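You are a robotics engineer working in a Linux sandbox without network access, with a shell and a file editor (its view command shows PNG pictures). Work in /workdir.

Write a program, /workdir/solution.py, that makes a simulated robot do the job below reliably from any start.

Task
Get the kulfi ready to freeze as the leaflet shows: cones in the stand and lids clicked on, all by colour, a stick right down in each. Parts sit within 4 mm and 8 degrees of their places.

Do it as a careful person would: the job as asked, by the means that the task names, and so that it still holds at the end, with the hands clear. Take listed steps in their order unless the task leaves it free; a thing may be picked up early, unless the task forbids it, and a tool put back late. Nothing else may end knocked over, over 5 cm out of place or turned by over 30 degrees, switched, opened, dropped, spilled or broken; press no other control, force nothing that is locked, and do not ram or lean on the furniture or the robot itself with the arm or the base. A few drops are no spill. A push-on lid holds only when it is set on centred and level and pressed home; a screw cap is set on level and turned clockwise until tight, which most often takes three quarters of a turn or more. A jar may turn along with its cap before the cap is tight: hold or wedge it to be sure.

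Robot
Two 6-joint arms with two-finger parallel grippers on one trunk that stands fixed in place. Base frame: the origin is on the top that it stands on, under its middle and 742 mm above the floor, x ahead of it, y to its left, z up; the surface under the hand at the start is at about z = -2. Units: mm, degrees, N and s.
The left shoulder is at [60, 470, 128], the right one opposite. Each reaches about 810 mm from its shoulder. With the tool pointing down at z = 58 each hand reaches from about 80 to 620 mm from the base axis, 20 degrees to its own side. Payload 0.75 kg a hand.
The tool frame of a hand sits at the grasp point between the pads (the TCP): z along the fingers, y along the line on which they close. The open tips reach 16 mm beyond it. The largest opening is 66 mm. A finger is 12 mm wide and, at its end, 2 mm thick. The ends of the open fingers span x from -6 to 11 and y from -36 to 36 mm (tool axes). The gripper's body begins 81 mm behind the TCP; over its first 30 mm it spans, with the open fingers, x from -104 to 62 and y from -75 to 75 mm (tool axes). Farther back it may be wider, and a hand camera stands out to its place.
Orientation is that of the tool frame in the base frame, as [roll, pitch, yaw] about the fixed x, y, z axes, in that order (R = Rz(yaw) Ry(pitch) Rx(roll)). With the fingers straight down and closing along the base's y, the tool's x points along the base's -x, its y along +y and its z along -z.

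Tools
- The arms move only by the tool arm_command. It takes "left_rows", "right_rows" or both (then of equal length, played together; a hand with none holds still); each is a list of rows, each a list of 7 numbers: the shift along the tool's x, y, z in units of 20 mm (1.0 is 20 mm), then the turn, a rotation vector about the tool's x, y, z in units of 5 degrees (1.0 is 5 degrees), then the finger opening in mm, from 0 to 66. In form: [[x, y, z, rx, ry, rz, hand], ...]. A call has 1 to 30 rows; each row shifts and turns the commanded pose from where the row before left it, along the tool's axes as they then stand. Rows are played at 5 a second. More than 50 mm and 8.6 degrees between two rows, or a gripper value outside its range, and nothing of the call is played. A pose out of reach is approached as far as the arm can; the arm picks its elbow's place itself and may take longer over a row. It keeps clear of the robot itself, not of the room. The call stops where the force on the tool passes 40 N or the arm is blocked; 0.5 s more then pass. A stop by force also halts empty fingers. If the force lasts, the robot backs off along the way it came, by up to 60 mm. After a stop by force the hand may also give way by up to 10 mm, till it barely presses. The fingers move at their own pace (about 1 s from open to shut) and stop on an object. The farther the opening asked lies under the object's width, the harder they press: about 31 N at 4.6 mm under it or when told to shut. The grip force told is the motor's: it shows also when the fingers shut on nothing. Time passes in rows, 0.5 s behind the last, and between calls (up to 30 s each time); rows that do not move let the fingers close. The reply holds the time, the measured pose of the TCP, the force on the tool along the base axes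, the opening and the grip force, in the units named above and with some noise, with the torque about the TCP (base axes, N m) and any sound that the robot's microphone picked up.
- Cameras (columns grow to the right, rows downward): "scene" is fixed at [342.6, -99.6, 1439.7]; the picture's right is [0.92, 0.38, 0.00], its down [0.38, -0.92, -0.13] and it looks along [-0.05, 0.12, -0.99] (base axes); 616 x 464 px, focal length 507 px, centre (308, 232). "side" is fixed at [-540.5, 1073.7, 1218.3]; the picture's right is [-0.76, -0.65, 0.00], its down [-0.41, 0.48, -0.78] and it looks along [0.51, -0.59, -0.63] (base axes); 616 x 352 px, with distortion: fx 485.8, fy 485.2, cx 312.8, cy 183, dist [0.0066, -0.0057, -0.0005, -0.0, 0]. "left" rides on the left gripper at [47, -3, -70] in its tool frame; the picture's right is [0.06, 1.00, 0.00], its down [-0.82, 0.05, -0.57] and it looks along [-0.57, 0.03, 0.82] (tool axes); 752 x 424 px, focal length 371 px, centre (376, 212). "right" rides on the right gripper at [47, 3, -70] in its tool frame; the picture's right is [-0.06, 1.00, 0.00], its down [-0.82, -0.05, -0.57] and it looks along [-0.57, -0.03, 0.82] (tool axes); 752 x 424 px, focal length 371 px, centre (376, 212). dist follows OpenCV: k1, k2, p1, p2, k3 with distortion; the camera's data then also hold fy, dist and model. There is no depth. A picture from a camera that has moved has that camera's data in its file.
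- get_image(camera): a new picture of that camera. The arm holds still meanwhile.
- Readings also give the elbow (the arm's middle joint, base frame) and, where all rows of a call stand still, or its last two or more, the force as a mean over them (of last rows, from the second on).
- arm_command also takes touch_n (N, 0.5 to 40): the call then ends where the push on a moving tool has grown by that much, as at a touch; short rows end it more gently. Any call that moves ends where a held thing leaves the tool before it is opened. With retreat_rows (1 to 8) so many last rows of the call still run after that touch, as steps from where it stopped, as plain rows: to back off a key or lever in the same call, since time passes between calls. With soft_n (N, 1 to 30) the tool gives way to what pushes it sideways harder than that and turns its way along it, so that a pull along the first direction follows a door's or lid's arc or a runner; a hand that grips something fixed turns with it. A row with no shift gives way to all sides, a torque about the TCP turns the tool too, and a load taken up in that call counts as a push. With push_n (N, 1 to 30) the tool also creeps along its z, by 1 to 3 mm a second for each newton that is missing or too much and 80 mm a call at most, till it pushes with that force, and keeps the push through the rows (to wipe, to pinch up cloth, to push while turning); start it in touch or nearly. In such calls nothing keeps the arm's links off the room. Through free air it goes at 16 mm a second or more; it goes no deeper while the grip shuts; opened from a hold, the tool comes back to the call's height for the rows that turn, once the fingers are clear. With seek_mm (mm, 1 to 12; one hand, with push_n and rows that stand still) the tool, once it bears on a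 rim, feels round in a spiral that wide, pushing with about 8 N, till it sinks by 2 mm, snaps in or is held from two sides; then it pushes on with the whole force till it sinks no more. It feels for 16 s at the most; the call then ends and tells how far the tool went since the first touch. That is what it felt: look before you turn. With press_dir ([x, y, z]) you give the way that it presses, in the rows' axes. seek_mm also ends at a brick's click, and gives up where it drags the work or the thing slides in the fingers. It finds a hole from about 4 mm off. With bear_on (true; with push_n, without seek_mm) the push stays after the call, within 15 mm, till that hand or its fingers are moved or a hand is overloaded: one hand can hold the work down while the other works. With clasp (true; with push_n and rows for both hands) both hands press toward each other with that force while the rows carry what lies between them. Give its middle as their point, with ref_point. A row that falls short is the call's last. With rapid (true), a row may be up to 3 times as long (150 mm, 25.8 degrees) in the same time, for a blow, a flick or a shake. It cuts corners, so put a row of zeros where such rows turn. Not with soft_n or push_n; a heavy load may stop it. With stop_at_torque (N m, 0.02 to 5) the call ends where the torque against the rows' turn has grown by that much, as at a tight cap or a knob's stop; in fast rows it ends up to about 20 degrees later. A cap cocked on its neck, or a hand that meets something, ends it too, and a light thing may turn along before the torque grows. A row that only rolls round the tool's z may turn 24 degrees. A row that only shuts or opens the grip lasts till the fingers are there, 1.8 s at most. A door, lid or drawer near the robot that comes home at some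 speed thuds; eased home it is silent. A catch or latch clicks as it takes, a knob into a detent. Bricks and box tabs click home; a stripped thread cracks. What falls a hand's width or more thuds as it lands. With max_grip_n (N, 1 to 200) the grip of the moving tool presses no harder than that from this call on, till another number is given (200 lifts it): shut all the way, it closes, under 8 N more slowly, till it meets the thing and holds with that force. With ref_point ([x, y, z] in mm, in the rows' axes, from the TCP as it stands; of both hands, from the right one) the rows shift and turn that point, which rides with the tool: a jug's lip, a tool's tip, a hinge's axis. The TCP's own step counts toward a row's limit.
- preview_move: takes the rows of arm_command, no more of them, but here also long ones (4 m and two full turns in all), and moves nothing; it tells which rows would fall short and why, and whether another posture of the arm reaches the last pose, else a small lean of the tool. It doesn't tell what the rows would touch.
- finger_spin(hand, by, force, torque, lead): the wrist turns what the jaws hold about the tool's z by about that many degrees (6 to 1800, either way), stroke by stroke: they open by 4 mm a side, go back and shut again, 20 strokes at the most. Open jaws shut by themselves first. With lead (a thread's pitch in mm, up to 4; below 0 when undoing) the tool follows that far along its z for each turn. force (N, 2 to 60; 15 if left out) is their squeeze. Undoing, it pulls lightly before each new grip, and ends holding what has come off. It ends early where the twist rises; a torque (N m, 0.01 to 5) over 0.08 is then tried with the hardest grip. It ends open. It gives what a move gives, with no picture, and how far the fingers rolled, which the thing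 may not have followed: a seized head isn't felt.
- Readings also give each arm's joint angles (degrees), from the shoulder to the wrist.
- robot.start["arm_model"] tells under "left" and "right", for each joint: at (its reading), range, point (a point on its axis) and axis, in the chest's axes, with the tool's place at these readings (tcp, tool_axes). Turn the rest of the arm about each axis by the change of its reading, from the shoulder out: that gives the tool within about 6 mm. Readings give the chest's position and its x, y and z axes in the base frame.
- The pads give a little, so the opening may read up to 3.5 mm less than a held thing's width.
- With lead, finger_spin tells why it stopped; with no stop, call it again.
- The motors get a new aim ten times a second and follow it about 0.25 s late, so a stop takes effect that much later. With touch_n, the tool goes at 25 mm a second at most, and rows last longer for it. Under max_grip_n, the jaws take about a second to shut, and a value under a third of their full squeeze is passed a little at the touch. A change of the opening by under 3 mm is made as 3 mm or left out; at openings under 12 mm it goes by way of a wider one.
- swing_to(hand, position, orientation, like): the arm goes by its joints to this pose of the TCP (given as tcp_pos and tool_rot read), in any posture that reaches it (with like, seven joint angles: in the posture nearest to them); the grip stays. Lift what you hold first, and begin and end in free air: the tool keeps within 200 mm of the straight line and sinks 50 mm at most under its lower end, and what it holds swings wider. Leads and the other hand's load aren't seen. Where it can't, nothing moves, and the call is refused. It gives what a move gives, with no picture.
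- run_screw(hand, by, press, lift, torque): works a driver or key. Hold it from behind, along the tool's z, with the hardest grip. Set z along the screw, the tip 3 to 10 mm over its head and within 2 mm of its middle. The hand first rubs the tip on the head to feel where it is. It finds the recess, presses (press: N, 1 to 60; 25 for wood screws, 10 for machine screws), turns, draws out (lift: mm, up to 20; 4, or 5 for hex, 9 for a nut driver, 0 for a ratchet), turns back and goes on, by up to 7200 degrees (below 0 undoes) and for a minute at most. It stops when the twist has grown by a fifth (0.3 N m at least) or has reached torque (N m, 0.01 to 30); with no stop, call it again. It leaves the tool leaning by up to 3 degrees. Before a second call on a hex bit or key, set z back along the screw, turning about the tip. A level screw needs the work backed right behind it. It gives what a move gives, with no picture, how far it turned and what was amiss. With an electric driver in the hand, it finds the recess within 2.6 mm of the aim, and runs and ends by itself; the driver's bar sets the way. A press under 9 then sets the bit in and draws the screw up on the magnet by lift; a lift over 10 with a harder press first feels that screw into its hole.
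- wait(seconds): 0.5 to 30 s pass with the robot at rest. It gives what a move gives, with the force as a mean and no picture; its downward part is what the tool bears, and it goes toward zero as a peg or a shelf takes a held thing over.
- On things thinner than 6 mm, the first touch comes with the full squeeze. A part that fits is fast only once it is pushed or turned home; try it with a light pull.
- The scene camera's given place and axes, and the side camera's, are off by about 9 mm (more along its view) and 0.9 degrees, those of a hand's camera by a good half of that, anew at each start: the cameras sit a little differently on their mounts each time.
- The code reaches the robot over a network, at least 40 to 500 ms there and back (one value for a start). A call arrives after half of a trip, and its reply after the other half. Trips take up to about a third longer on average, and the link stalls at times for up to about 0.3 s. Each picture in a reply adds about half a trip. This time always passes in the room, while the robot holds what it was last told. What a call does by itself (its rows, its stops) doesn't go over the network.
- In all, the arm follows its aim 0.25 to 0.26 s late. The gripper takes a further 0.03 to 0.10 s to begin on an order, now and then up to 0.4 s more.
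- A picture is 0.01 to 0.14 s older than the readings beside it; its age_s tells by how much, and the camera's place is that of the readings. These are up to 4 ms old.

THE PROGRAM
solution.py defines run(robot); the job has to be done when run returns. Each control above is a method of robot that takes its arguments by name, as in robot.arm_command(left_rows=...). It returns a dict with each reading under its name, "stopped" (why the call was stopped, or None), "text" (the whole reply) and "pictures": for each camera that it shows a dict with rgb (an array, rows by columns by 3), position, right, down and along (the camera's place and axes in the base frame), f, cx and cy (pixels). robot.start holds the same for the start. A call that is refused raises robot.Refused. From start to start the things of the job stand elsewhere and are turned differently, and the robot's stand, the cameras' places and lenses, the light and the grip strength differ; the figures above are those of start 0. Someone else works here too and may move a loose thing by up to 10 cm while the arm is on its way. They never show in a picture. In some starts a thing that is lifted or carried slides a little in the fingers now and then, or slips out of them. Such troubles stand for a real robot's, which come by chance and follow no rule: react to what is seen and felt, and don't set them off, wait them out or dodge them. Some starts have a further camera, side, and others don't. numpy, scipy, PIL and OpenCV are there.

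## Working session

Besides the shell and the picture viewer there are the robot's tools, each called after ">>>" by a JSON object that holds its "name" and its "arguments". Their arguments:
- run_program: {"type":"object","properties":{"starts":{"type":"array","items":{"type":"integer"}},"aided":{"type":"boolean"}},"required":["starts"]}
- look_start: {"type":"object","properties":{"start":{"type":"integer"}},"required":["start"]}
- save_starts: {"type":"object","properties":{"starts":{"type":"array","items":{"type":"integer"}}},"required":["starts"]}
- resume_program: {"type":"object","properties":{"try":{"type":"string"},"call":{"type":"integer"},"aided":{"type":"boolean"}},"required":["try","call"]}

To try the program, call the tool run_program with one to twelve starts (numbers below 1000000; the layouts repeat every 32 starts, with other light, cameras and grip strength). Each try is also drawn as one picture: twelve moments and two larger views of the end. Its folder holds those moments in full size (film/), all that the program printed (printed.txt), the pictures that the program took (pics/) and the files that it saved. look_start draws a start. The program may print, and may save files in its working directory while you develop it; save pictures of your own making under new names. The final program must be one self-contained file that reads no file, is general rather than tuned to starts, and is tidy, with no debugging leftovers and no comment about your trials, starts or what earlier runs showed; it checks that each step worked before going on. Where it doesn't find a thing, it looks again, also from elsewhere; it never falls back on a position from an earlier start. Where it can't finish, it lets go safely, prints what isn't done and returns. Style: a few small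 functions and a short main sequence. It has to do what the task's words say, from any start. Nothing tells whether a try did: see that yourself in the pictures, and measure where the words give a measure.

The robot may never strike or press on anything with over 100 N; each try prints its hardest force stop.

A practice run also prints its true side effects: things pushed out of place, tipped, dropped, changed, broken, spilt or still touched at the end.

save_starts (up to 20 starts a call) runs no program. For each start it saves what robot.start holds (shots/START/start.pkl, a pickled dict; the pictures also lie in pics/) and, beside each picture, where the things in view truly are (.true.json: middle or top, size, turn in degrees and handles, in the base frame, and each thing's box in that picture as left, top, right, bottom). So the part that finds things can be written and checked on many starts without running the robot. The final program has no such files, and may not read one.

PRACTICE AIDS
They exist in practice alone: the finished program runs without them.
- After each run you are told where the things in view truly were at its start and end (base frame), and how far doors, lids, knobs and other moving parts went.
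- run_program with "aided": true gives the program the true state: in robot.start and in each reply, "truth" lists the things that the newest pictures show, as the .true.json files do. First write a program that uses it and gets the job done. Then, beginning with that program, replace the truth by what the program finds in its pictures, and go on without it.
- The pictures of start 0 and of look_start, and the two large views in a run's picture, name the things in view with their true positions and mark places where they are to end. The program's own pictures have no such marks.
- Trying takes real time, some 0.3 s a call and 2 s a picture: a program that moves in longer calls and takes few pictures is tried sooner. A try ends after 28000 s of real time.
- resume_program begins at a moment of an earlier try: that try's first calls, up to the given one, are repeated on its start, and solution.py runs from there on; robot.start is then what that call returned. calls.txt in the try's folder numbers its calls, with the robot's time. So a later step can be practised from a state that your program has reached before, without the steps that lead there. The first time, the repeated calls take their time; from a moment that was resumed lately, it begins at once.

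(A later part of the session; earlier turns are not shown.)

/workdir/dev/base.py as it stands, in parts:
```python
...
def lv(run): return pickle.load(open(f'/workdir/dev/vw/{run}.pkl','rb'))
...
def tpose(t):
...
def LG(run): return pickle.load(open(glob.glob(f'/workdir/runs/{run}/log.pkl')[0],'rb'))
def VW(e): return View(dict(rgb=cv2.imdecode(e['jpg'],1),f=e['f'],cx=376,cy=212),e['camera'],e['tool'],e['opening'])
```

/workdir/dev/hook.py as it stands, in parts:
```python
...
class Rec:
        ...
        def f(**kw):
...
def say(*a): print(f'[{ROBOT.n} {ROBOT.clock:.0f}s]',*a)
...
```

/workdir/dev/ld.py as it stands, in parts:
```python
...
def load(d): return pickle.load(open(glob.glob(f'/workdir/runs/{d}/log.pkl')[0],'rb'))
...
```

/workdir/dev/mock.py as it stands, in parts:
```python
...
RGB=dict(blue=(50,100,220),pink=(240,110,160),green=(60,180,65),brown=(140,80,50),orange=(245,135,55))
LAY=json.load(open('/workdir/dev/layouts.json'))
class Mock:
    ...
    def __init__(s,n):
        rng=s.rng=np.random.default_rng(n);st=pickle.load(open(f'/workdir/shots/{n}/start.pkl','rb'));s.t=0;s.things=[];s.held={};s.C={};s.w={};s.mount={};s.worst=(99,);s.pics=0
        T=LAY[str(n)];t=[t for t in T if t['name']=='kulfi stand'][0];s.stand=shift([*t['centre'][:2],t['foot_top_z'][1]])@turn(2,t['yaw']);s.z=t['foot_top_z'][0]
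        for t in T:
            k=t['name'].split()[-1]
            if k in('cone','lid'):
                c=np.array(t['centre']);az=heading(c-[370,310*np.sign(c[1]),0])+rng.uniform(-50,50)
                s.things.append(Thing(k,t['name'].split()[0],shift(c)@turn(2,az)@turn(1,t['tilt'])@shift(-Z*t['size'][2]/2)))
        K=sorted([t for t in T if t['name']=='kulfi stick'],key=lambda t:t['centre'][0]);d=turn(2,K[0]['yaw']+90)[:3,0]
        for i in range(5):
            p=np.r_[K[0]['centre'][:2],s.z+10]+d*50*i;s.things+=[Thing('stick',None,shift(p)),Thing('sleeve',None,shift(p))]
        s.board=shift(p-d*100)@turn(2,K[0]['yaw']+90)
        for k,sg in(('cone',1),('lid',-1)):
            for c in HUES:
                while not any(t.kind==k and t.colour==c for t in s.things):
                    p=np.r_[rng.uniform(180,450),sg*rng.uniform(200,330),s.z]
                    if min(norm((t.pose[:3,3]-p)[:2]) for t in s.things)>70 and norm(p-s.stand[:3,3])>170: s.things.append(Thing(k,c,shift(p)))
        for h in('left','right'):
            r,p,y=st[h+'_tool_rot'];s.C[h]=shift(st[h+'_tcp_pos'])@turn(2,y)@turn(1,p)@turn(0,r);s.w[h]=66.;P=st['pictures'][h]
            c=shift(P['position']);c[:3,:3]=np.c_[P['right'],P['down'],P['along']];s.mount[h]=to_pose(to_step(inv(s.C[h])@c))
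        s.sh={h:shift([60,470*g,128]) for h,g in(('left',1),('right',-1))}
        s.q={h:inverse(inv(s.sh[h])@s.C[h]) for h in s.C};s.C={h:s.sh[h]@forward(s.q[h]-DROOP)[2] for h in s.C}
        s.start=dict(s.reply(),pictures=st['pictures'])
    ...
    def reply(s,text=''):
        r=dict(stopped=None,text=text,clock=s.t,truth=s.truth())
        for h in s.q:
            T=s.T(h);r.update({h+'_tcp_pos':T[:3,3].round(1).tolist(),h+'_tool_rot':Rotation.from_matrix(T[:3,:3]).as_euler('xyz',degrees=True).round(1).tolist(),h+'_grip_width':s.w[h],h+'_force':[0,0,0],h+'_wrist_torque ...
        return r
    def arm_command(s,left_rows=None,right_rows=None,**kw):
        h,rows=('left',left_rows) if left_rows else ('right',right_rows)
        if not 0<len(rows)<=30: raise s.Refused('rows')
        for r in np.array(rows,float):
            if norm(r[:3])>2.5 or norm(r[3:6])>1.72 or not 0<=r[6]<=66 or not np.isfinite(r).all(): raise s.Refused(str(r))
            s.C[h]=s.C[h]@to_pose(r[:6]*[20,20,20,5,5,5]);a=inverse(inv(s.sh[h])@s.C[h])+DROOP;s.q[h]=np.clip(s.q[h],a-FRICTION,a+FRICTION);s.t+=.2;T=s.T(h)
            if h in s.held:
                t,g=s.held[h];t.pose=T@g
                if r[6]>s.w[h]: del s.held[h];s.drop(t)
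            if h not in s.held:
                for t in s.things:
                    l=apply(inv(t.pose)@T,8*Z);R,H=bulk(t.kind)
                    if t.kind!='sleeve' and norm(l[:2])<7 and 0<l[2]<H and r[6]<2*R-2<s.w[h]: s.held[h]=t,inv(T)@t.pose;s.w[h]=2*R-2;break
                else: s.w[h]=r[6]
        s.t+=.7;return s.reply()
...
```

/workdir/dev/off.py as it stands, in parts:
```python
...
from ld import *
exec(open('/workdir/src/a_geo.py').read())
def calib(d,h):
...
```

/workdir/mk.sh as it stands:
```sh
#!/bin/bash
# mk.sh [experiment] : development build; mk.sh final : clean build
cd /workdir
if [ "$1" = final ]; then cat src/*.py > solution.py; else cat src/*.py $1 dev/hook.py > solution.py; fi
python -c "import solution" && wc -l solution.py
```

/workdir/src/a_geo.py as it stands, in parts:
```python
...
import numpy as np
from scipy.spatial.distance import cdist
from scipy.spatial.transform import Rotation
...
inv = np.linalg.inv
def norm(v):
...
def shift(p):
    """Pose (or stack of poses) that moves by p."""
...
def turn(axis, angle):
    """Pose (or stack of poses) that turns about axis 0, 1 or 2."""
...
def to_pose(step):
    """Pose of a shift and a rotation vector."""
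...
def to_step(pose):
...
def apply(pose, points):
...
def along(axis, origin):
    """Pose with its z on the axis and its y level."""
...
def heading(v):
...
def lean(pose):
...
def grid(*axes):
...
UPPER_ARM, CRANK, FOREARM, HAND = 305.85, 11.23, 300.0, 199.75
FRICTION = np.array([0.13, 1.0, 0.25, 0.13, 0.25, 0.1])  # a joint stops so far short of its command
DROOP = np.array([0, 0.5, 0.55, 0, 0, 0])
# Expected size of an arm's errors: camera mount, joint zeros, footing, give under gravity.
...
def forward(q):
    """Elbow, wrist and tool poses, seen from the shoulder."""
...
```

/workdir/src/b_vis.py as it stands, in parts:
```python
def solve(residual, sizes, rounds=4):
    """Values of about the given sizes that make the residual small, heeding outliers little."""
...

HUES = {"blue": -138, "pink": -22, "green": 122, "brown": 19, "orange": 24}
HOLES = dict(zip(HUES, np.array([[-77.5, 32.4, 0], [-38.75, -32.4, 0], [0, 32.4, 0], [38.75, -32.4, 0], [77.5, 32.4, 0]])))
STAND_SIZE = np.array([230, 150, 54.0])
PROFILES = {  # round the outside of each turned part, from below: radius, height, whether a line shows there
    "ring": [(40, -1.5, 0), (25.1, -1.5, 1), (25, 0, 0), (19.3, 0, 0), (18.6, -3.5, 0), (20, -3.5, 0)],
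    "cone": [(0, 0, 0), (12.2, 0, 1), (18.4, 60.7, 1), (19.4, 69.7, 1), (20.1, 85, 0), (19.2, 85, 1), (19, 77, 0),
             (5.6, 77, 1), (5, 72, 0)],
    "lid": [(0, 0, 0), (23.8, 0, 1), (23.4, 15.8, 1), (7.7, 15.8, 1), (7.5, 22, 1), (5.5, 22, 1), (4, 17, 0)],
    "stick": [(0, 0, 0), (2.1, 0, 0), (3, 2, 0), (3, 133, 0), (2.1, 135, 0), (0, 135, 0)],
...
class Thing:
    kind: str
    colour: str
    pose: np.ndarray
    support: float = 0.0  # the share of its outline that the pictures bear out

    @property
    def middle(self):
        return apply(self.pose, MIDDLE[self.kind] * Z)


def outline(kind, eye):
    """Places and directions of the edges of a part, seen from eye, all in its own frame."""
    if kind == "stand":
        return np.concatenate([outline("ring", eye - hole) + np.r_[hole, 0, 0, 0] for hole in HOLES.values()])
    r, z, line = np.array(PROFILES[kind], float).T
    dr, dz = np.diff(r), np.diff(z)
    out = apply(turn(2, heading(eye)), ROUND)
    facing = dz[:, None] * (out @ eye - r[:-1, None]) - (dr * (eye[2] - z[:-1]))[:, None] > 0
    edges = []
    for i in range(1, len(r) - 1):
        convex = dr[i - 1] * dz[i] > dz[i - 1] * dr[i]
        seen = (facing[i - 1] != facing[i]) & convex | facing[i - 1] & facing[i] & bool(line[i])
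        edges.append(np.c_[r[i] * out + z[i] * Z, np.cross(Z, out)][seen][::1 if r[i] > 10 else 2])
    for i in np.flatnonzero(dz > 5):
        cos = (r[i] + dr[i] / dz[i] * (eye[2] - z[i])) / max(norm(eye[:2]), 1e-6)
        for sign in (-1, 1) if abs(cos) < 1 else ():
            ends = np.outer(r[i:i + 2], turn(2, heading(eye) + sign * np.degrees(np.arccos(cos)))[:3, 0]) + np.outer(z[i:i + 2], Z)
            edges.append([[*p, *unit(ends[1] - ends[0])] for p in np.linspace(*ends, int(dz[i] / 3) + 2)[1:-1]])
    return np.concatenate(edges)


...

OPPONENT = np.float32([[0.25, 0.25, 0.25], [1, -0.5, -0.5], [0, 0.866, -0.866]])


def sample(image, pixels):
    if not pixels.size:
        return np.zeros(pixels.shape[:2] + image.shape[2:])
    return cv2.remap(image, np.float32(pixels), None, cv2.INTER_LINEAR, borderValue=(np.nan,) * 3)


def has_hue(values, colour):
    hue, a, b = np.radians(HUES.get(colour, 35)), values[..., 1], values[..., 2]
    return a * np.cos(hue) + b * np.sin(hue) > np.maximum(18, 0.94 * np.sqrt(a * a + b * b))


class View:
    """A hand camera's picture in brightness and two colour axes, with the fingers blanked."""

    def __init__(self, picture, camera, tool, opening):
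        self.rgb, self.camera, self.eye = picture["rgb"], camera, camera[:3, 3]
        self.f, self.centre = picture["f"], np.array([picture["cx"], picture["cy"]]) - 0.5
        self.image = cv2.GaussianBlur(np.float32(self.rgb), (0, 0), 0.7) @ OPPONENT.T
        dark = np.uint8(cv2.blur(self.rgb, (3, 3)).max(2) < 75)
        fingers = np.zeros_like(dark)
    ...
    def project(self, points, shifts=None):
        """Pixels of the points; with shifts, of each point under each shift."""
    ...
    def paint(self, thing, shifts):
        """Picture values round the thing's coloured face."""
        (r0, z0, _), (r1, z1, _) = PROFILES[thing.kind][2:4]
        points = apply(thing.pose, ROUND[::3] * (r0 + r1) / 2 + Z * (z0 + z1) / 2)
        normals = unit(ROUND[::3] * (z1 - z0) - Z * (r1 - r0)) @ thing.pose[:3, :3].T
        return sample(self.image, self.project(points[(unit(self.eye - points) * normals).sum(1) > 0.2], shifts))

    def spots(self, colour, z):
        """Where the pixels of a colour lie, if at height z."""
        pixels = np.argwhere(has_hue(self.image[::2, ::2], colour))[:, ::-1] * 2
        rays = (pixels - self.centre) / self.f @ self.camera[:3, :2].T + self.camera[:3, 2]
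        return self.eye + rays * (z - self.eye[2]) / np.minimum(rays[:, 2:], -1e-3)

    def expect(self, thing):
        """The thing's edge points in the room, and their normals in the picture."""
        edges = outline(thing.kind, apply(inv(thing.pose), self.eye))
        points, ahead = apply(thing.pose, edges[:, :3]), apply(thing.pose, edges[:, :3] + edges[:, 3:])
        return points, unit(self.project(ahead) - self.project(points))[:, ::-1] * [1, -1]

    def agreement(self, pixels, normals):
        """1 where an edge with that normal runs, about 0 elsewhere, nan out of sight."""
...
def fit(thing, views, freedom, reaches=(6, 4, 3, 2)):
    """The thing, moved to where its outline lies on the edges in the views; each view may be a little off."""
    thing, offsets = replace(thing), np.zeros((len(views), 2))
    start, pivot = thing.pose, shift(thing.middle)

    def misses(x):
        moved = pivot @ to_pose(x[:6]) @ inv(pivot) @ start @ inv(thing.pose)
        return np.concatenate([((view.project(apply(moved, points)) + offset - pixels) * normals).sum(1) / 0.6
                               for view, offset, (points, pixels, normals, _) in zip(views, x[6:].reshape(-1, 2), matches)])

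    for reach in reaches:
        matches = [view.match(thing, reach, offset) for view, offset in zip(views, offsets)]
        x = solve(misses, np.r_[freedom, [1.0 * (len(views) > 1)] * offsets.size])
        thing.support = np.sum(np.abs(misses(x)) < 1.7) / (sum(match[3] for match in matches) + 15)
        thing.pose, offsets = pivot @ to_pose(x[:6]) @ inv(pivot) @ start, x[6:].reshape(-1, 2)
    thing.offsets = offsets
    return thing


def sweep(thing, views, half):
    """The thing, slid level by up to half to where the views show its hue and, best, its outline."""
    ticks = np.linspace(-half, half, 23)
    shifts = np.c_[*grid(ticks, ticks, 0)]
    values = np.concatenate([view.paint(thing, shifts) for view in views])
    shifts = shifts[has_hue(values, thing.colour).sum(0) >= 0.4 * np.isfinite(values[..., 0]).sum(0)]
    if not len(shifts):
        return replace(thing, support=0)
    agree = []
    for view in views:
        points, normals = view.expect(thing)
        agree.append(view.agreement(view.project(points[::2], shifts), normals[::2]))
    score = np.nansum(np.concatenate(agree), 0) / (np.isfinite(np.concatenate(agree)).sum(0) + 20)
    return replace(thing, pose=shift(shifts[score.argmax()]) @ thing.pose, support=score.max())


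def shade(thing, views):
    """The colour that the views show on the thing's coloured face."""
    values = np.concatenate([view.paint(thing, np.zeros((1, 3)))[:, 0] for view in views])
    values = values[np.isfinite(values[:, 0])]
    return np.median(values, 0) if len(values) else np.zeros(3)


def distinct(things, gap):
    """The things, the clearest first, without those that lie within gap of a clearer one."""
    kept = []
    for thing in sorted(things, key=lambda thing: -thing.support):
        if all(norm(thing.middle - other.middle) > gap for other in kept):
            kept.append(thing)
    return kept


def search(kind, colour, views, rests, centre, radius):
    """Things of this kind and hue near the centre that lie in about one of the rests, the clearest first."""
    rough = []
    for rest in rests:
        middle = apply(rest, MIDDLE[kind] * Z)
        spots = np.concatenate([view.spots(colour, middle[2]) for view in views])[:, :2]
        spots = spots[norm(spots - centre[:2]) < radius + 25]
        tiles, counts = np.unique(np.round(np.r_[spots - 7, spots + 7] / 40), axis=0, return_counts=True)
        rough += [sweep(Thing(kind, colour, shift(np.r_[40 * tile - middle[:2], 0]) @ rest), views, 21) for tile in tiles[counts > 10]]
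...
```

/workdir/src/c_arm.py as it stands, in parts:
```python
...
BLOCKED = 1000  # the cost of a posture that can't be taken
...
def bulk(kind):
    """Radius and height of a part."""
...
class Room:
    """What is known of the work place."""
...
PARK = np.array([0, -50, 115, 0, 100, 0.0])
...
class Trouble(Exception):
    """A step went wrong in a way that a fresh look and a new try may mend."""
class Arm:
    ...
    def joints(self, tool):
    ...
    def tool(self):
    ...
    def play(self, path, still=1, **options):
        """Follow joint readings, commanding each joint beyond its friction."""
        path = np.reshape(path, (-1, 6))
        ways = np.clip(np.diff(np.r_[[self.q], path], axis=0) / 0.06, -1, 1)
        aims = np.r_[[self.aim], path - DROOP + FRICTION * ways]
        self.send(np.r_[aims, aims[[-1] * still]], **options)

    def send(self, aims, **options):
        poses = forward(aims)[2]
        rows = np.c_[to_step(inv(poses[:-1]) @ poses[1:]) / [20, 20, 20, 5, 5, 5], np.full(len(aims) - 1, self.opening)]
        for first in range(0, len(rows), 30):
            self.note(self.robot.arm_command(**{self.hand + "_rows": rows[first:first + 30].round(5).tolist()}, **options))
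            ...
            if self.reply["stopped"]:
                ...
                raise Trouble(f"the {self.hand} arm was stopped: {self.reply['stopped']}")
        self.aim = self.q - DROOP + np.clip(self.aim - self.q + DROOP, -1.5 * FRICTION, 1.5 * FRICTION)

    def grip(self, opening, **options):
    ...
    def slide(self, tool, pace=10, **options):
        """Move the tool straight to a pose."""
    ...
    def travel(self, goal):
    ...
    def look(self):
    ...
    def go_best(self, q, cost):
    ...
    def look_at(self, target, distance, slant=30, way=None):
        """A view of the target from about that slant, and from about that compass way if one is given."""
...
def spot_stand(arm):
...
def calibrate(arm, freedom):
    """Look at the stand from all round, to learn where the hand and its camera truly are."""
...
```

View /tmp/m.png

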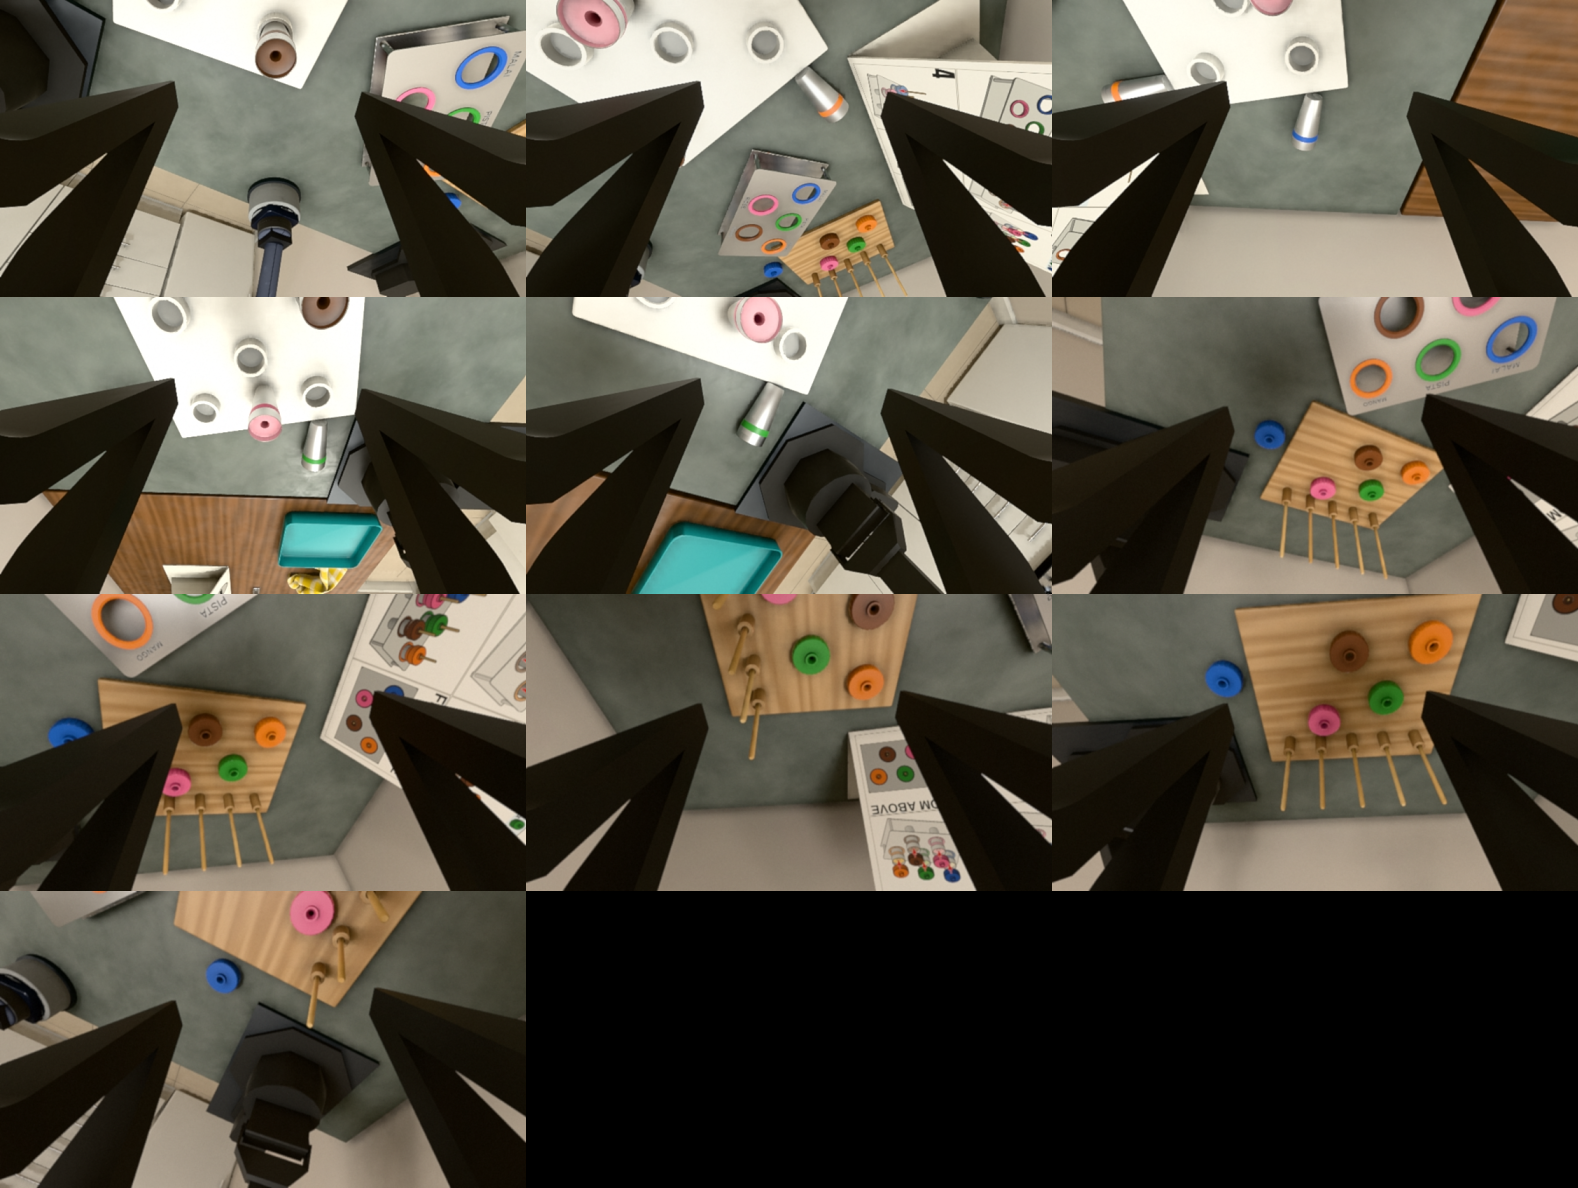

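```bash
cd /workdir; python - <<'E'
s=open('src/b_vis.py').read()
a=s.index('def has_hue(');b=s.index('class View')
s=s[:a]+s[b:]
a=s.index('    def spots(');b=s.index('    def expect(')
s=s[:a]+s[b:]
s=s.replace("PROFILES[thing.kind][2:4]","PROFILES[thing.kind][6:8] if thing.filling_up else PROFILES[thing.kind][2:4]")
s=s.replace('''bear out
''','''bear out
    sunk: float = 0.0  # how much of its height is hidden in what it stands in
''')
s=s.replace('''MIDDLE[self.kind] * Z)
''','''MIDDLE[self.kind] * Z)

    @property
    def filling_up(self):
        return self.kind == "cone" and lean(self.pose) < 45
''')
s=s.replace('''self.eye))
        points, ahead''','''self.eye))
        edges = edges[edges[:, 2] > thing.sunk] if thing.sunk else edges
        points, ahead''')
s=s.replace("[::1 if r[i] > 10 else 2]","[::2 if 4 < r[i] < 10 else 1]")
s=s[:s.index('def sweep(')]+'''def sweep(thing, views, half):
    """The thing, slid level by up to half to where the views show its outline best, with a colour in it."""
    ticks = np.arange(-half, half + 0.1, 1 if half < 20 else 2)
    shifts, agree = np.c_[*grid(ticks, ticks, 0)], []
    if not thing.filling_up:
        light, a, b = np.concatenate([view.paint(thing, shifts) for view in views]).T
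        shifts = shifts[(a * a + b * b > (10 + 0.2 * light) ** 2).sum(1) > 0.4 * np.isfinite(light).sum(1)]
    if not len(shifts):
        return replace(thing, support=0)
    for view in views:
        points, normals = view.expect(thing)
        agree.append(view.agreement(view.project(points[::2], shifts), normals[::2]))
    score = np.nansum(np.concatenate(agree), 0) / (np.isfinite(np.concatenate(agree)).sum(0) + 20)
    return replace(thing, pose=shift(shifts[score.argmax()]) @ thing.pose, support=score.max())


def shade(thing, views):
    """Strength and hue of the colour that the views show on the thing."""
    values = np.concatenate([view.paint(thing, np.zeros((1, 3)))[:, 0, 1:] for view in views])
    chroma = np.median(np.r_[values[np.isfinite(values[:, 0])], [[0, 0]]], 0)
    return norm(chroma), heading(chroma)


def distinct(things, gap):
    """The things, the clearest first, without those that lie within gap of a clearer one."""
    kept = []
    for thing in sorted(things, key=lambda thing: -thing.support)[:100]:
        if all(norm(thing.middle - other.middle) > gap for other in kept):
            kept.append(thing)
    return kept


def search(rests, views, centre, half):
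    """What the views show within half of the centre, lying about like one of the rests; the clearest first."""
    count = int(np.ceil(half / 36))
    ticks = (np.arange(count) * 2 + 1) * half / count - half
    rough = [sweep(replace(rest, pose=shift((tile - rest.middle) * [1, 1, 0]) @ rest.pose), views, half / count + 1)
             for tile in np.c_[*grid(ticks, ticks, 0)] + centre for rest in rests]
    return distinct([fit(thing, views, LOOSE) for thing in distinct(rough, 6)[:30] if thing.support > 0.08], 25)


def find_stand(view, near, half):
    """The stand, from at least two of the rings whose hues can't be mistaken."""
    rings = [replace(ring, colour=colour) for ring in search([Thing("ring", None, shift(near))], [view], near, half + 85)
             for colour in ("blue", "pink", "green") if ring.support > 0.5 and abs(shade(ring, [view])[1] - HUES[colour]) < 22]
    stands = []
    for a, b in combinations(rings[:4], 2):
        holes, pixels = [HOLES[a.colour], HOLES[b.colour]], view.project(np.array([a.middle, b.middle]))
        pose = shift(a.middle) @ turn(2, heading(b.middle - a.middle) - heading(holes[1] - holes[0])) @ shift(-holes[0])
        x = solve(lambda x: (view.project(apply(pose @ to_pose(x), holes)) - pixels).ravel(), 2 * LOOSE)
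        stands.append(fit(Thing("stand", None, pose @ to_pose(x)), [view], 2 * LOOSE, (6, 5, 4, 3, 2)))
    return max((stand for stand in stands if stand.support > 0.75), key=lambda stand: stand.support, default=None)
'''
s=s.replace('''def sample(''','''LOOSE = np.array([5, 5, 5, 4, 4, 4.0])  # how far a fit may shift and turn a thing


def sample(''').replace("-0.866]])\n\n\nLOOSE","-0.866]])\nLOOSE")
open('src/b_vis.py','w').write(s)
E
cat > dev/t7.py <<'E'
from base import *
def rests(kind,table):
    flat=[shift((table+z)*Z) for z in (10,0)]
    if kind=='cone': flat+=list(shift((table+12.2)*Z)@turn(2,np.arange(0,360,12))@turn(1,84.5))
    if kind=='lid': flat+=list(shift((table+8)*Z)@turn(2,np.arange(0,360,60))@turn(1,18))
    return [Thing(kind,None,p) for p in flat] if kind!='stick' else [Thing(kind,None,flat[0],sunk=32)]
for run in sys.argv[1:]:
    if run<'010':
        P=[e for e in lv(run) if e['tag']=='survey'];tr=P[0]['truth'];W=np.eye(4);mk=V;table=[t for t in tr if 'stand' in t['name']][0]['foot_top_z'][0]
    else:
        L,_=LG(run);P=[e for e in L if 'jpg' in e and e['where'][-2:]==['run','look_at']];mk=VW
        tr={(t['name'],tuple(t['centre'])):t for e in L for t in e['r'].get('truth',[])}.values()
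        W=P[0]['stand']@inv(tpose([t for t in tr if 'stand' in t['name']][0]));table=P[0]['stand'][2,3]-54
    for kind,h in(('cone','left'),('lid','right'),('stick','right')):
        vs=[mk(e) for e in P if e['h']==h]
        t0=time.time();F=search(rests(kind,table),vs,np.array([330,260 if h=='left' else -300,0]),250)
        def err(f):
            return min((norm(apply(f.pose,Z*bulk(kind)[1]/2)-apply(W,t['centre'])),t['name'][:2],t['tilt']) for t in tr if t['name'].endswith(kind))
        G=sorted([f for f in F if err(f)[0]<14],key=lambda f:err(f)[1]);B=[f for f in F if err(f)[0]>=14]
        print(run[2:3]+run[9:],kind,round(time.time()-t0),*[f'|{f.support:.2f}'+(f' {err(f)[1]}{"_"*int(lean(f.pose)>10)}'+' %.0f,%.0f'%shade(f,vs) if kind!='stick' else '') for f in G],' BAD',*[f'{f.support:.2f}@{f.middle.round()}' for f in B[:1]])
E
export OMP_NUM_THREADS=1; (timeout 500 python -u dev/t7.py 010_start{0,7,12} 007_start1 >/tmp/a 2>&1 & timeout 500 python -u dev/t7.py 007_start{3,7,10,19,21} > /tmp/b 2>&1; wait); cat /tmp/a /tmp/b | sort -k2,2 -s
```

```text
00 cone 9 |0.71 bl 56,40 |0.58 br_ 73,22 |0.76 gr 67,74 |0.70 or 152,38 |0.64 pi 66,-3  BAD 0.35@[362.  97.  68.]
07 cone 8 |0.69 bl_ 117,-142 |0.78 br 45,23 |0.62 gr_ 91,117 |0.58 or_ 135,24 |0.69 pi 57,-2  BAD 0.60@[575.  67.  57.]
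012 cone 12 |0.49 bl 51,45 |0.77 br 64,26 |0.73 gr 65,74 |0.72 or 146,39 |0.64 pi 65,3  BAD 0.42@[504. 135.   8.]
71 cone 7 |0.75 bl 45,41 |0.70 br 38,24 |0.96 gr 49,73 |0.72 or 112,40 |0.65 pi 60,-2  BAD 0.45@[237. 377.  49.]
73 cone 6 |0.69 bl_ 115,-141 |0.77 br 79,23 |0.87 gr 70,71 |0.81 or 127,39 |0.73 pi 38,-4  BAD 0.40@[199. 377.   3.]
77 cone 6 |0.61 bl_ 115,-142 |0.81 br 62,24 |0.66 gr_ 83,115 |0.68 or_ 150,26 |0.75 pi 66,-2  BAD 0.38@[194. 347.  68.]
710 cone 6 |0.81 bl 33,46 |0.82 br 41,22 |0.67 gr_ 64,117 |0.65 or_ 93,23 |0.75 pi 43,-5  BAD 0.44@[199. 347.  20.]
719 cone 6 |0.66 bl_ 127,-140 |0.83 br 67,22 |0.66 gr 67,79 |0.71 or_ 113,21 |0.74 pi 60,-5  BAD 0.38@[231. 264.   0.]
721 cone 6 |0.76 bl 50,44 |0.77 br 44,24 |0.77 gr 60,74 |0.69 or_ 129,25 |0.79 pi 65,-3  BAD 0.44@[568.  72.   3.]
00 lid 4 |0.79 bl 127,-140 |0.88 br 66,24 |0.83 gr 86,118 |0.68 or_ 173,29 |0.85 pi 97,-22  BAD 0.40@[313. -54.  12.]
07 lid 4 |0.76 bl 103,-142 |0.78 br 64,25 |0.77 gr 79,114 |0.72 or 161,26 |0.79 pi 98,-13  BAD 0.37@[263. -64.  13.]
012 lid 5 |0.77 bl_ 94,-141 |0.86 br 79,25 |0.81 gr 85,108 |0.75 or 168,25 |0.85 pi 108,-10  BAD 0.47@[ 569. -101.   14.]
71 lid 3 |0.73 bl_ 131,-142 |0.78 br 65,19 |0.83 gr 89,114 |0.74 or 123,21 |0.76 pi 89,-12  BAD 0.28@[ 570. -120.    7.]
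73 lid 3 |0.70 bl 92,-143 |0.82 br 79,17 |0.77 gr 114,115 |0.75 or 89,24 |0.74 pi 58,-25  BAD 0.34@[ 395. -423.   19.]
77 lid 3 |0.71 bl 65,-134 |0.78 br 62,21 |0.73 gr 83,114 |0.71 or 142,23 |0.72 pi 98,-12  BAD 0.33@[ 382. -443.    8.]
710 lid 3 |0.81 bl 103,-137 |0.79 br 52,17 |0.78 gr 95,119 |0.78 or_ 122,22 |0.70 pi 87,-18  BAD 0.38@[256. -76.  19.]
719 lid 3 |0.75 bl 86,-134 |0.75 br 79,19 |0.78 gr 110,116 |0.77 or 115,20 |0.72 pi 82,-16  BAD 0.34@[ 356. -140.   28.]
721 lid 3 |0.70 bl_ 99,-138 |0.77 br 58,17 |0.78 gr 95,114 |0.75 or_ 131,20 |0.70 pi 91,-14  BAD 0.34@[377. -55.  18.]
00 stick 2 |0.92 |0.89 |0.86 |0.82  BAD 0.50@[ 551. -219.   70.]
07 stick 1 |0.92 |0.92 |0.89 |0.89  BAD 0.32@[296. -89.  70.]
012 stick 2 |0.90 |0.87 |0.86 |0.85  BAD 0.49@[ 140. -364.   80.]
71 stick 1 |0.86 |0.75 |0.67  BAD 0.55@[ 248. -341.   74.]
73 stick 1 |0.86 |0.73 |0.58 |0.56  BAD 0.54@[ 433. -441.   68.]
77 stick 1 |0.79 |0.73 |0.73 |0.60  BAD 0.44@[ 508. -301.   75.]
710 stick 1 |0.82 |0.78 |0.77 |0.68  BAD 0.47@[ 234. -407.   67.]
719 stick 1 |0.69 |0.62  BAD 0.49@[ 266. -387.   82.]
721 stick 1 |0.62 |0.55  BAD 0.37@[ 332. -241.   86.]
```

```bash
cd /workdir; python - <<'E'
s=open('src/b_vis.py').read()
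a=s.index('def sweep(');b=s.index('def distinct(')
s=s[:a]+'''def sweep(thing, views, half):
    """The thing, slid level by up to half to the places where the views show its outline with a colour in it."""
    ticks = np.arange(-half, half + 0.1, 1 if half < 20 else 2)
    shifts, score = np.c_[*grid(ticks, ticks, 0)], np.zeros((len(ticks), len(ticks)))
    light, a, b = np.concatenate([view.paint(thing, shifts) for view in views]).T
    coloured = thing.filling_up | ((a * a + b * b > (10 + 0.2 * light) ** 2).sum(1) > 0.4 * np.isfinite(light).sum(1))
    if not coloured.any():
        return []
    agree = np.concatenate([view.agreement(view.project(points[::2], shifts[coloured]), normals[::2])
                            for view in views for points, normals in [view.expect(thing)]])
    score.flat[coloured] = np.nansum(agree, 0) / (np.isfinite(agree).sum(0) + 20)
    peaks = np.flatnonzero((score == cv2.dilate(score, np.ones((9, 9)))) & (score > 0.1))
    return [replace(thing, pose=shift(shifts[i]) @ thing.pose, support=score.flat[i]) for i in peaks]


def shade(thing, views):
    """Brightness, strength and hue of the colour that the views show on the thing."""
    values = np.concatenate([view.paint(thing, np.zeros((1, 3)))[:, 0] for view in views])
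    colour = np.nanmedian(np.r_[values, [[0, 0, 0]]], 0)
    return colour[0], norm(colour[1:]), heading(colour[1:])


'''+s[b:]
a=s.index('def search(');b=s.index('def find_stand(')
s=s[:a]+'''def search(rests, views, centre, half, freedom=LOOSE):
    """What the views show within half of the centre, lying about like one of the rests; the clearest first."""
    count = int(np.ceil(half / 36))
    ticks = (np.arange(count) * 2 + 1) * half / count - half
    rough = [thing for tile in np.c_[*grid(ticks, ticks, 0)] + centre for rest in rests for thing in
             sweep(replace(rest, pose=shift((tile - rest.middle) * [1, 1, 0]) @ rest.pose), views, half / count + 1)]
    return distinct([fit(thing, views, freedom) for thing in distinct(rough, 3)[:5 * count]], 25)


'''+s[b:]
s=s.replace("shade(ring, [view])[1]","shade(ring, [view])[2]").replace("-thing.support)[:100]","-thing.support)[:150]")
s=s.replace('''HUES = {"blue": -138, "pink": -22, "green": 122, "brown": 19, "orange": 24}
''','''HUES = {"blue": -139, "pink": -18, "green": 118, "brown": 21, "orange": 23}
FILLING_HUES = [43, -2, 74, 23, 39]
''')
s=s.replace("    thing.offsets = offsets\n","")
open('src/b_vis.py','w').write(s)

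s=open('src/a_geo.py').read()
s=s.replace("FRICTION = np.array([0.13, 1.0, 0.25, 0.13, 0.25, 0.1])  # a joint stops so far short of its command\n","")
s=s.replace("from scipy.spatial.distance","from scipy.optimize import linear_sum_assignment\nfrom scipy.spatial.distance")
s+='''

def friction(q):
    """How far short of its command each joint stops."""
    return np.array([0.13, 0.88, 0.25, 0.13, 0.25, 0.1]) + np.maximum(q, -30) * [0, 0.01, 0, 0, 0, 0]
'''
open('src/a_geo.py','w').write(s)
s=open('src/c_arm.py').read()
s=s.replace("FRICTION * ways","friction(path) * ways").replace("-1.5 * FRICTION, 1.5 * FRICTION","-friction(self.q), friction(self.q)")
open('src/c_arm.py','w').write(s)
s=open('dev/mock.py').read().replace("a-FRICTION,a+FRICTION","a-friction(a),a+friction(a)");open('dev/mock.py','w').write(s)
E
cat > src/d_job.py <<'E'


# ---------------------------------------------------------------- finding the parts

SLEEVE = 32
SURVEY = [(220, 170), (430, 170), (430, 360), (330, 290), (240, 360)]


def rests(kind, table):
    """The ways in which a loose part may lie: flat on tray, board or table, tipped over, or leaning on an edge."""
    if kind == "stick":
        return [Thing(kind, None, shift((table + 10) * Z), sunk=SLEEVE)]
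    height, step, tilt = (12.2, 12, 84.5) if kind == "cone" else (8, 60, 18)
    tipped = shift((table + height) * Z) @ turn(2, np.arange(0, 360, step)) @ turn(1, tilt)
    return [Thing(kind, None, pose) for pose in [shift((table + 10) * Z), shift(table * Z), *tipped]]


def refind(thing, views, half=12, freedom=LOOSE, least=0.5):
    found = search([thing], views, thing.middle, half, freedom)
    return found[0] if found and found[0].support > least else None


def name_colours(things, shades):
    """Give each thing the colour that suits it; of the two alike in hue, brown is darker and orange stronger."""
    costs = [np.abs((np.array(FILLING_HUES if thing.filling_up else [*HUES.values()]) - hue + 180) % 360 - 180) / 8
             + [0, 0, 0, light / 30, -strength / 30] - 15 * thing.support for thing, (light, strength, hue) in zip(things, shades)]
    return [replace(things[i], colour=[*HUES][k]) for i, k in zip(*linear_sum_assignment(costs))]


def survey(arm, kinds):
    room, centre = arm.room, np.array([330, 280 * arm.side, 0])
    views = [arm.look_at([x, y * arm.side, 40], 340, 25) for x, y in SURVEY]
    for kind in kinds:
        sure, shades = [], []
        for thing in search(rests(kind, room.table), views, centre, 260):
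            if thing.support > (0.55 if len(sure) >= 5 else 0.35):
                view = arm.look_at(thing.middle, 260, 30)
                thing = refind(thing, [view])
                if thing:
                    sure.append(thing), shades.append(shade(thing, [view, *views]))
        room.things += name_colours(sure, shades)


# ---------------------------------------------------------------- handling the parts

PAD = 8  # the middle of the grip lies so far beyond the TCP
GRIP_AT = {"cone": 70, "lid": 11.5, "stick": 120}
GAPE = {"cone": 62, "lid": 66, "stick": 26}
SEAT = {"cone": -51, "lid": 22, "stick": -45}  # the foot of a part in its place, above the rings
HOVER = {"cone": 65, "lid": 22, "stick": 100}


def holds(kind, tilt, spin):
    """Tool poses in the frame of the part that is gripped."""
    return shift(GRIP_AT[kind] * Z) @ turn(2, spin) @ turn(1, 180 + tilt) @ shift(-PAD * Z)


def place_of(room, kind, colour):
    return shift(apply(room.stand.pose, HOLES[colour] + SEAT[kind] * Z))


def choose_grasp(arm, thing):
    """The tool pose from which the thing is best taken, so that it can also be set in its place."""
    kind, tilts, spins = thing.kind, np.arange(-60, 61, 5), np.arange(0, 360, 15)
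    tilt, spin = grid(tilts, spins)
    take = along(thing.pose[:3, 2], thing.pose[:3, 3]) @ holds(kind, tilt, spin)
    put = place_of(arm.room, kind, thing.colour) @ holds(kind, tilt, spin)
    mates = [other for other in arm.room.things if other.colour == thing.colour and other.sunk]
    cost = sum(arm.cost(arm.joints(tool), GAPE[kind], [thing]) for tool in (take, take @ shift(-60 * Z), shift(50 * Z) @ take))
    later = sum(arm.cost(arm.joints(tool), GAPE[kind] - 8, mates) for tool in (put, shift((HOVER[kind] + 15) * Z) @ put))
    cost += np.repeat(later.reshape(len(tilts), -1).min(1), len(spins)) + np.abs(tilt) / 2 + 150 * np.abs(take[:, 2, 1]) ** 2
    if cost.min() >= BLOCKED:
        raise Trouble("there is no room to take it")
    return take[cost.argmin()], tilt[cost.argmin()], cost.min()
E
cat > dev/x2.py <<'E'
def tr(t):
    T=[x for x in ROBOT.truth if x['name'].endswith(t.kind)];c=apply(t.pose,Z*bulk(t.kind)[1]/2)
    if not T: return 'no truth'
    x=min(T,key=lambda x:norm(apply(W,x['centre'])-c));return f"d{(apply(W,x['centre'])-c).round(1)} tilt {x['tilt']}/{lean(t.pose):.0f} rel{(apply(inv(ROOM.stand.pose)@W,x['centre'])-HOLES[t.colour]).round(1)}"
def pick(a,t):
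    T,tilt,c=choose_grasp(a,t);a.opening=GAPE[t.kind]
    a.travel(a.joints(T@shift(-60*Z)));f=refind(t,[a.look()],12,np.r_[5,5,2,3,3,3] if t.kind!='stick' else np.r_[5,5,1,.3,.3,0])
    say(t.kind,t.colour,'tilt',tilt,'cost',round(c),a.q.round(),f and (round(f.support,2),(f.middle-t.middle).round(1)))
    if f: g=GRIP_AT[t.kind]*Z;T=shift(apply(f.pose,g)-apply(t.pose,g))@T;t.pose=f.pose
    a.slide(T@shift(-28*Z),14);a.slide(T,8);a.slide(T)
    a.grip(0);a.held,a.hold=t,inv(a.tool)@t.pose;w=a.width;t.sunk=0
    a.slide(shift(50*Z)@a.tool);print('   w',w,a.width,a.reply[a.hand+'_grasp_force'],tr(t))
def put(a,t,below):
    room=a.room;kind=t.kind;G=place_of(room,kind,t.colour)
    if kind!='cone': G[:2,3]=below.middle[:2]
    P=G@turn(2,np.arange(0,360,5))@inv(a.hold);mates=[o for o in room.things if o.colour==t.colour and o.sunk]
    a.held=None;c=a.cost(a.joints(P),GAPE[kind]-8,mates+[t])+a.cost(a.joints(shift((HOVER[kind]+15)*Z)@P),None,[t]);a.held=t
    P=P[c.argmin()];H=shift(HOVER[kind]*Z)@P
    a.go_best(a.joints(shift(20*Z)@H@shift([[0,65,0],[0,-65,0]])),0);v=a.look();f=refind(t,[v],10,LOOSE,.2)
    print('   over',round(c.min()),a.q.round(),a.width,tr(t),f and (round(f.support,2),to_step(inv(t.pose)@f.pose).round(1)))
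    if f and kind!='stick': a.hold=inv(a.tool)@f.pose
    if below:
        b=refind(below,[v],10,np.r_[5,5,2,1,1,0],.3);print('   below',b and (round(b.support,2),(b.middle-below.middle).round(1)))
        if b: G[:2,3]=b.middle[:2]
    Q=G@turn(2,np.arange(0,360,1))@inv(a.hold);P=Q[norm(to_step(inv(P)@Q)).argmin()];H=shift(HOVER[kind]*Z)@P
    a.slide(shift(10*Z)@H,14);a.slide(H);a.slide(H);a.look()
    a.slide(P,4 if kind=='lid' else 6);print('   down',(a.tool[:3,3]-P[:3,3]).round(1),a.reply[a.hand+'_force'],tr(t))
    if kind=='lid':
        aim=a.aim.copy();q=a.q.copy();J=np.array([(forward(q+d)[2][2,3]-forward(q)[2][2,3])/.01 for d in np.eye(6)*.01])*57.3/1000
        for F in (8,16,24,32,0):
            new=aim+np.degrees(-F*J/[43,265,227,78,37,10]);a.send(np.array([a.aim,(a.aim+new)/2,new,new,new]));a.aim=new
            snd=[l for l in a.reply['text'].split('\n') if 'sound' in l.lower() or 'click' in l]
            print('   F',F,(a.tool[:3,3]-P[:3,3]).round(1),a.reply[a.hand+'_force'],snd)
    a.grip(GAPE[kind]-6);a.held=None;t.pose=G;t.sunk=dict(cone=55,lid=.01,stick=90)[kind]
    a.slide(a.tool@shift(-60*Z));v=a.look();f=refind(t,[v],10,LOOSE,.3);say('  done',tr(t),f and (round(f.support,2),(f.middle-t.middle).round(1)))
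    if f and kind!='stick': t.pose=f.pose
def run(robot):
    global W,ROOM
    ROOM=room=Room();L,R=Arm(robot,'left',room),Arm(robot,'right',room);L.other,R.other=R,L
    R.travel(PARK);room.stand=spot_stand(L)
    calibrate(L,[40,40,20,8]);survey(L,['cone']);L.travel(PARK)
    calibrate(R,[0,0,0,0]);survey(R,['lid','stick']);R.travel(PARK);room.surveyed=True
    t=TRUTH['kulfi stand'];W=room.stand.pose@inv(shift([*t['centre'][:2],t['foot_top_z'][1]])@turn(2,t['yaw']))
    say(*[f'{t.colour[:2]}{t.support:.2f}' for t in room.things])
    D={(t.kind,t.colour):t for t in room.things}
    for a,kind,under in((L,'cone',0),(R,'lid','cone'),(R,'stick','lid')):
        for t in sorted([t for t in room.things if t.kind==kind],key=lambda t:(lean(t.pose)<45,-norm(place_of(room,kind,t.colour)[:3,3]-a.shoulder))):
            pick(a,t);put(a,t,D.get((under,t.colour)))
        a.opening=66;a.travel(PARK)
E
./mk.sh dev/x2.py; time python dev/mock.py 7 | grep -v '^   ' | cut -c1-150 | tail -40
```

```text
752 solution.py
[104 179s] br0.78 pi0.76 or0.79 gr0.77 bl0.90 or0.74 bl0.75 pi0.75 br0.73 gr0.74 or0.84 bl0.84 gr0.82 br0.84 pi0.84
Traceback (most recent call last):
  File "/workdir/solution.py", line 749, in run
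  File "/workdir/solution.py", line 705, in run
  File "/workdir/solution.py", line 663, in pick
  File "/workdir/solution.py", line 656, in choose_grasp
solution.Trouble: there is no room to take it

[104 179s] cpu 28 real 27
MOCK 7 placed 0 pics 50 t 179
real	0m26.928s
user	0m27.361s
sys	0m0.244s
```

```bash
cd /workdir; python - <<'E'
s=open('dev/x2.py').read()
s=s.replace('''    T,tilt,c=choose_grasp(a,t);a.opening=GAPE[t.kind]
''','''    a.opening=GAPE[t.kind];lying=lean(t.pose)>45
    if lying:
        Ts=along(t.pose[:3,2],t.pose[:3,3])@shift(4*Z)@holds('cone',np.array([84,-84,84,-84]),np.array([0,0,180,180]));c=a.cost(a.joints(Ts),62,[t]);T=Ts[c.argmin()];c=c.min();tilt=84
    else: T,tilt,c=choose_grasp(a,t)
''')
s=s.replace('''    a.slide(shift(50*Z)@a.tool);print('   w',w,a.width,a.reply[a.hand+'_grasp_force'],tr(t))
''','''    a.slide(shift((85 if lying else 50)*Z)@a.tool);print('   w',w,a.width,a.reply[a.hand+'_grasp_force'],tr(t))
    if lying:
        for n in (12,8,5,3,2,1):
            a.grip(0,max_grip_n=n);a.grip(0);v=a.look();x=TRUTH[t.colour+' kulfi cone'];print('   pivot',n,a.width,a.reply[a.hand+'_grasp_force'],x['tilt'],x['centre'])
            if x['tilt']<30: break
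        a.grip(0,max_grip_n=200)
        F=search([replace(t,pose=a.tool@shift(8*Z)@turn(1,k)@shift(-8*Z)@a.hold) for k in range(-90,91,5)],[v],t.middle,10);print('   ',[(round(f.support,2),round(lean(f.pose))) for f in F])
        a.hold=inv(a.tool)@F[0].pose
''')
s=s.replace("            pick(a,t);put(a,t,D.get((under,t.colour)))","            pick(a,t);put(a,t,D.get((under,t.colour)))")
s=s.replace("    D={","""    for st,n in((.02,1),(.1,1),(.4,1),(.02,10),(.1,10),(1,10)):
        E=[]
        for i in range(8):
            q=R.q;new=R.aim+np.outer(np.arange(n+1),[st*.3,0,0,0,0,st]);R.send(new);E.append((R.q-q-(new[-1]-new[0]))[[0,3,4,5]])
        print('noise',st,n,np.std(E[2:],0))
    D={""")
open('dev/x2.py','w').write(s)
import json
L=json.load(open('dev/layouts.json'));print({k:sum(t['tilt']>45 for t in v) for k,v in sorted(L.items(),key=lambda a:int(a[0]))})
E
./mk.sh dev/x2.py; python dev/mock.py 3 | cut -c1-150 | tail -14 > /tmp/a & python dev/mock.py 1 | cut -c1-150 | tail -12; wait; cat /tmp/a
```

```text
{'0': 1, '1': 0, '2': 0, '3': 1, '4': 0, '5': 1, '7': 3, '8': 2, '9': 1, '10': 2, '11': 1, '12': 0, '13': 1, '14': 1, '15': 0, '16': 0, '17': 1, '18': 1, '19': 2, '20': 1, '21': 1, '23': 1, '24': 1, '25': 0, '26': 1, '27': 1, '28': 0, '29': 0, '30': 1, '31': 0, '38': 1}
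767 solution.py
   over 2 [  64.   16.   65.    0.  100. -123.] 4.0 d[-1.9 -0.1 -1.8] tilt 1/0 rel[ 64.   10.5 141. ] (np.float64(0.76), array([ 1. , -2.6,  1.7, -1.1
   below None
   down [-0.2  0.   0.1] [0, 0, 0] d[-2.8  0.3 -2.6] tilt 1/0 rel[-0.2 -3.  20. ]
[421 739s]   done d[ 0.   0.3 -0.5] tilt 0/0 rel[-0.4 -0.  22. ] (np.float64(0.76), array([ 1.5, -0.2,  1.2]))
[424 751s] stick orange tilt 0 cost 3 [ 26. -10. 108.   1.  82. 115.] (np.float64(0.83), array([ 0.3, -1.6, -0.7]))
   w 4.0 4.0 0 d[-0.8 -1.9 -2.5] tilt 0/1 rel[272.8  47.2  73. ]
   over 2 [  55.   13.   68.    0.   98. -125.] 4.0 d[-1.8  0.  -2.6] tilt 1/0 rel[ 64.4   2.6 140. ] (np.float64(0.77), array([ 0.1, -2.3,  2.4, -0.9
   below None
   down [-0.1  0.1 -0.1] [0, 0, 0] d[-1.7  0.3 -2.4] tilt 1/0 rel[-0.4 -2.  20. ]
[440 782s]   done d[ 0.2 -0.5 -0.5] tilt 0/0 rel[ 0.4  0.1 22. ] (np.float64(0.75), array([ 1.5, -0.2,  1.2]))
[442 791s] cpu 39 real 39
MOCK 1 placed 8 pics 110 t 791
   w 4.0 4.0 0 d[ 1.1 -2.1 -2.8] tilt 0/1 rel[277.9 258.9  73. ]
   over 2 [  57.   13.   69.    0.   98. -110.] 4.0 d[-2.6  1.1 -2.5] tilt 1/0 rel[ 64.9   1.3 143. ] (np.float64(0.75), array([ 0.4, -2.2,  1. , -0.9
   below None
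   down [-0.2  0.1 -0.1] [0, 0, 0] d[-2.6  0.5 -2.4] tilt 1/0 rel[ 0.2 -2.7 20. ]
[443 763s]   done d[ 0.3 -0.3 -0.5] tilt 0/0 rel[ 0.3  0.4 22. ] (np.float64(0.76), array([ 1.1, -0.3,  1.5]))
[445 768s] stick orange tilt -10 cost 13 [   6.  -21.  119.    8.   88. -134.] (np.float64(0.85), array([-0.7, -4.6, -0.3]))
   w 4.0 4.0 0 d[-1.   1.5 -3.3] tilt 0/0 rel[316.4   9.6  73. ]
   over 0 [ 43.  18.  63.   1.  90. -15.] 4.0 d[ 1.2  1.1 -2.9] tilt 0/0 rel[ 15.4  64.  141. ] (np.float64(0.89), array([-0.8,  0.4, -1.5,  0.2,  0.3
   below (np.float64(0.49), array([ 0.1, -6.3,  0.1]))
   down [-0.1  0.1 -0. ] [0, 0, 0] d[ 0.7  0.9 -2.5] tilt 0/0 rel[ 5.   2.2 20. ]
MOCK drop stick None 5.1 0
[460 792s]   done d[ 0.6  1.  -8.5] tilt 0/0 rel[ 5.   2.2 14. ] (np.float64(0.72), array([-1. , -0.5, -5.8]))
[461 797s] cpu 39 real 39
MOCK 3 placed 5 pics 116 t 797
```

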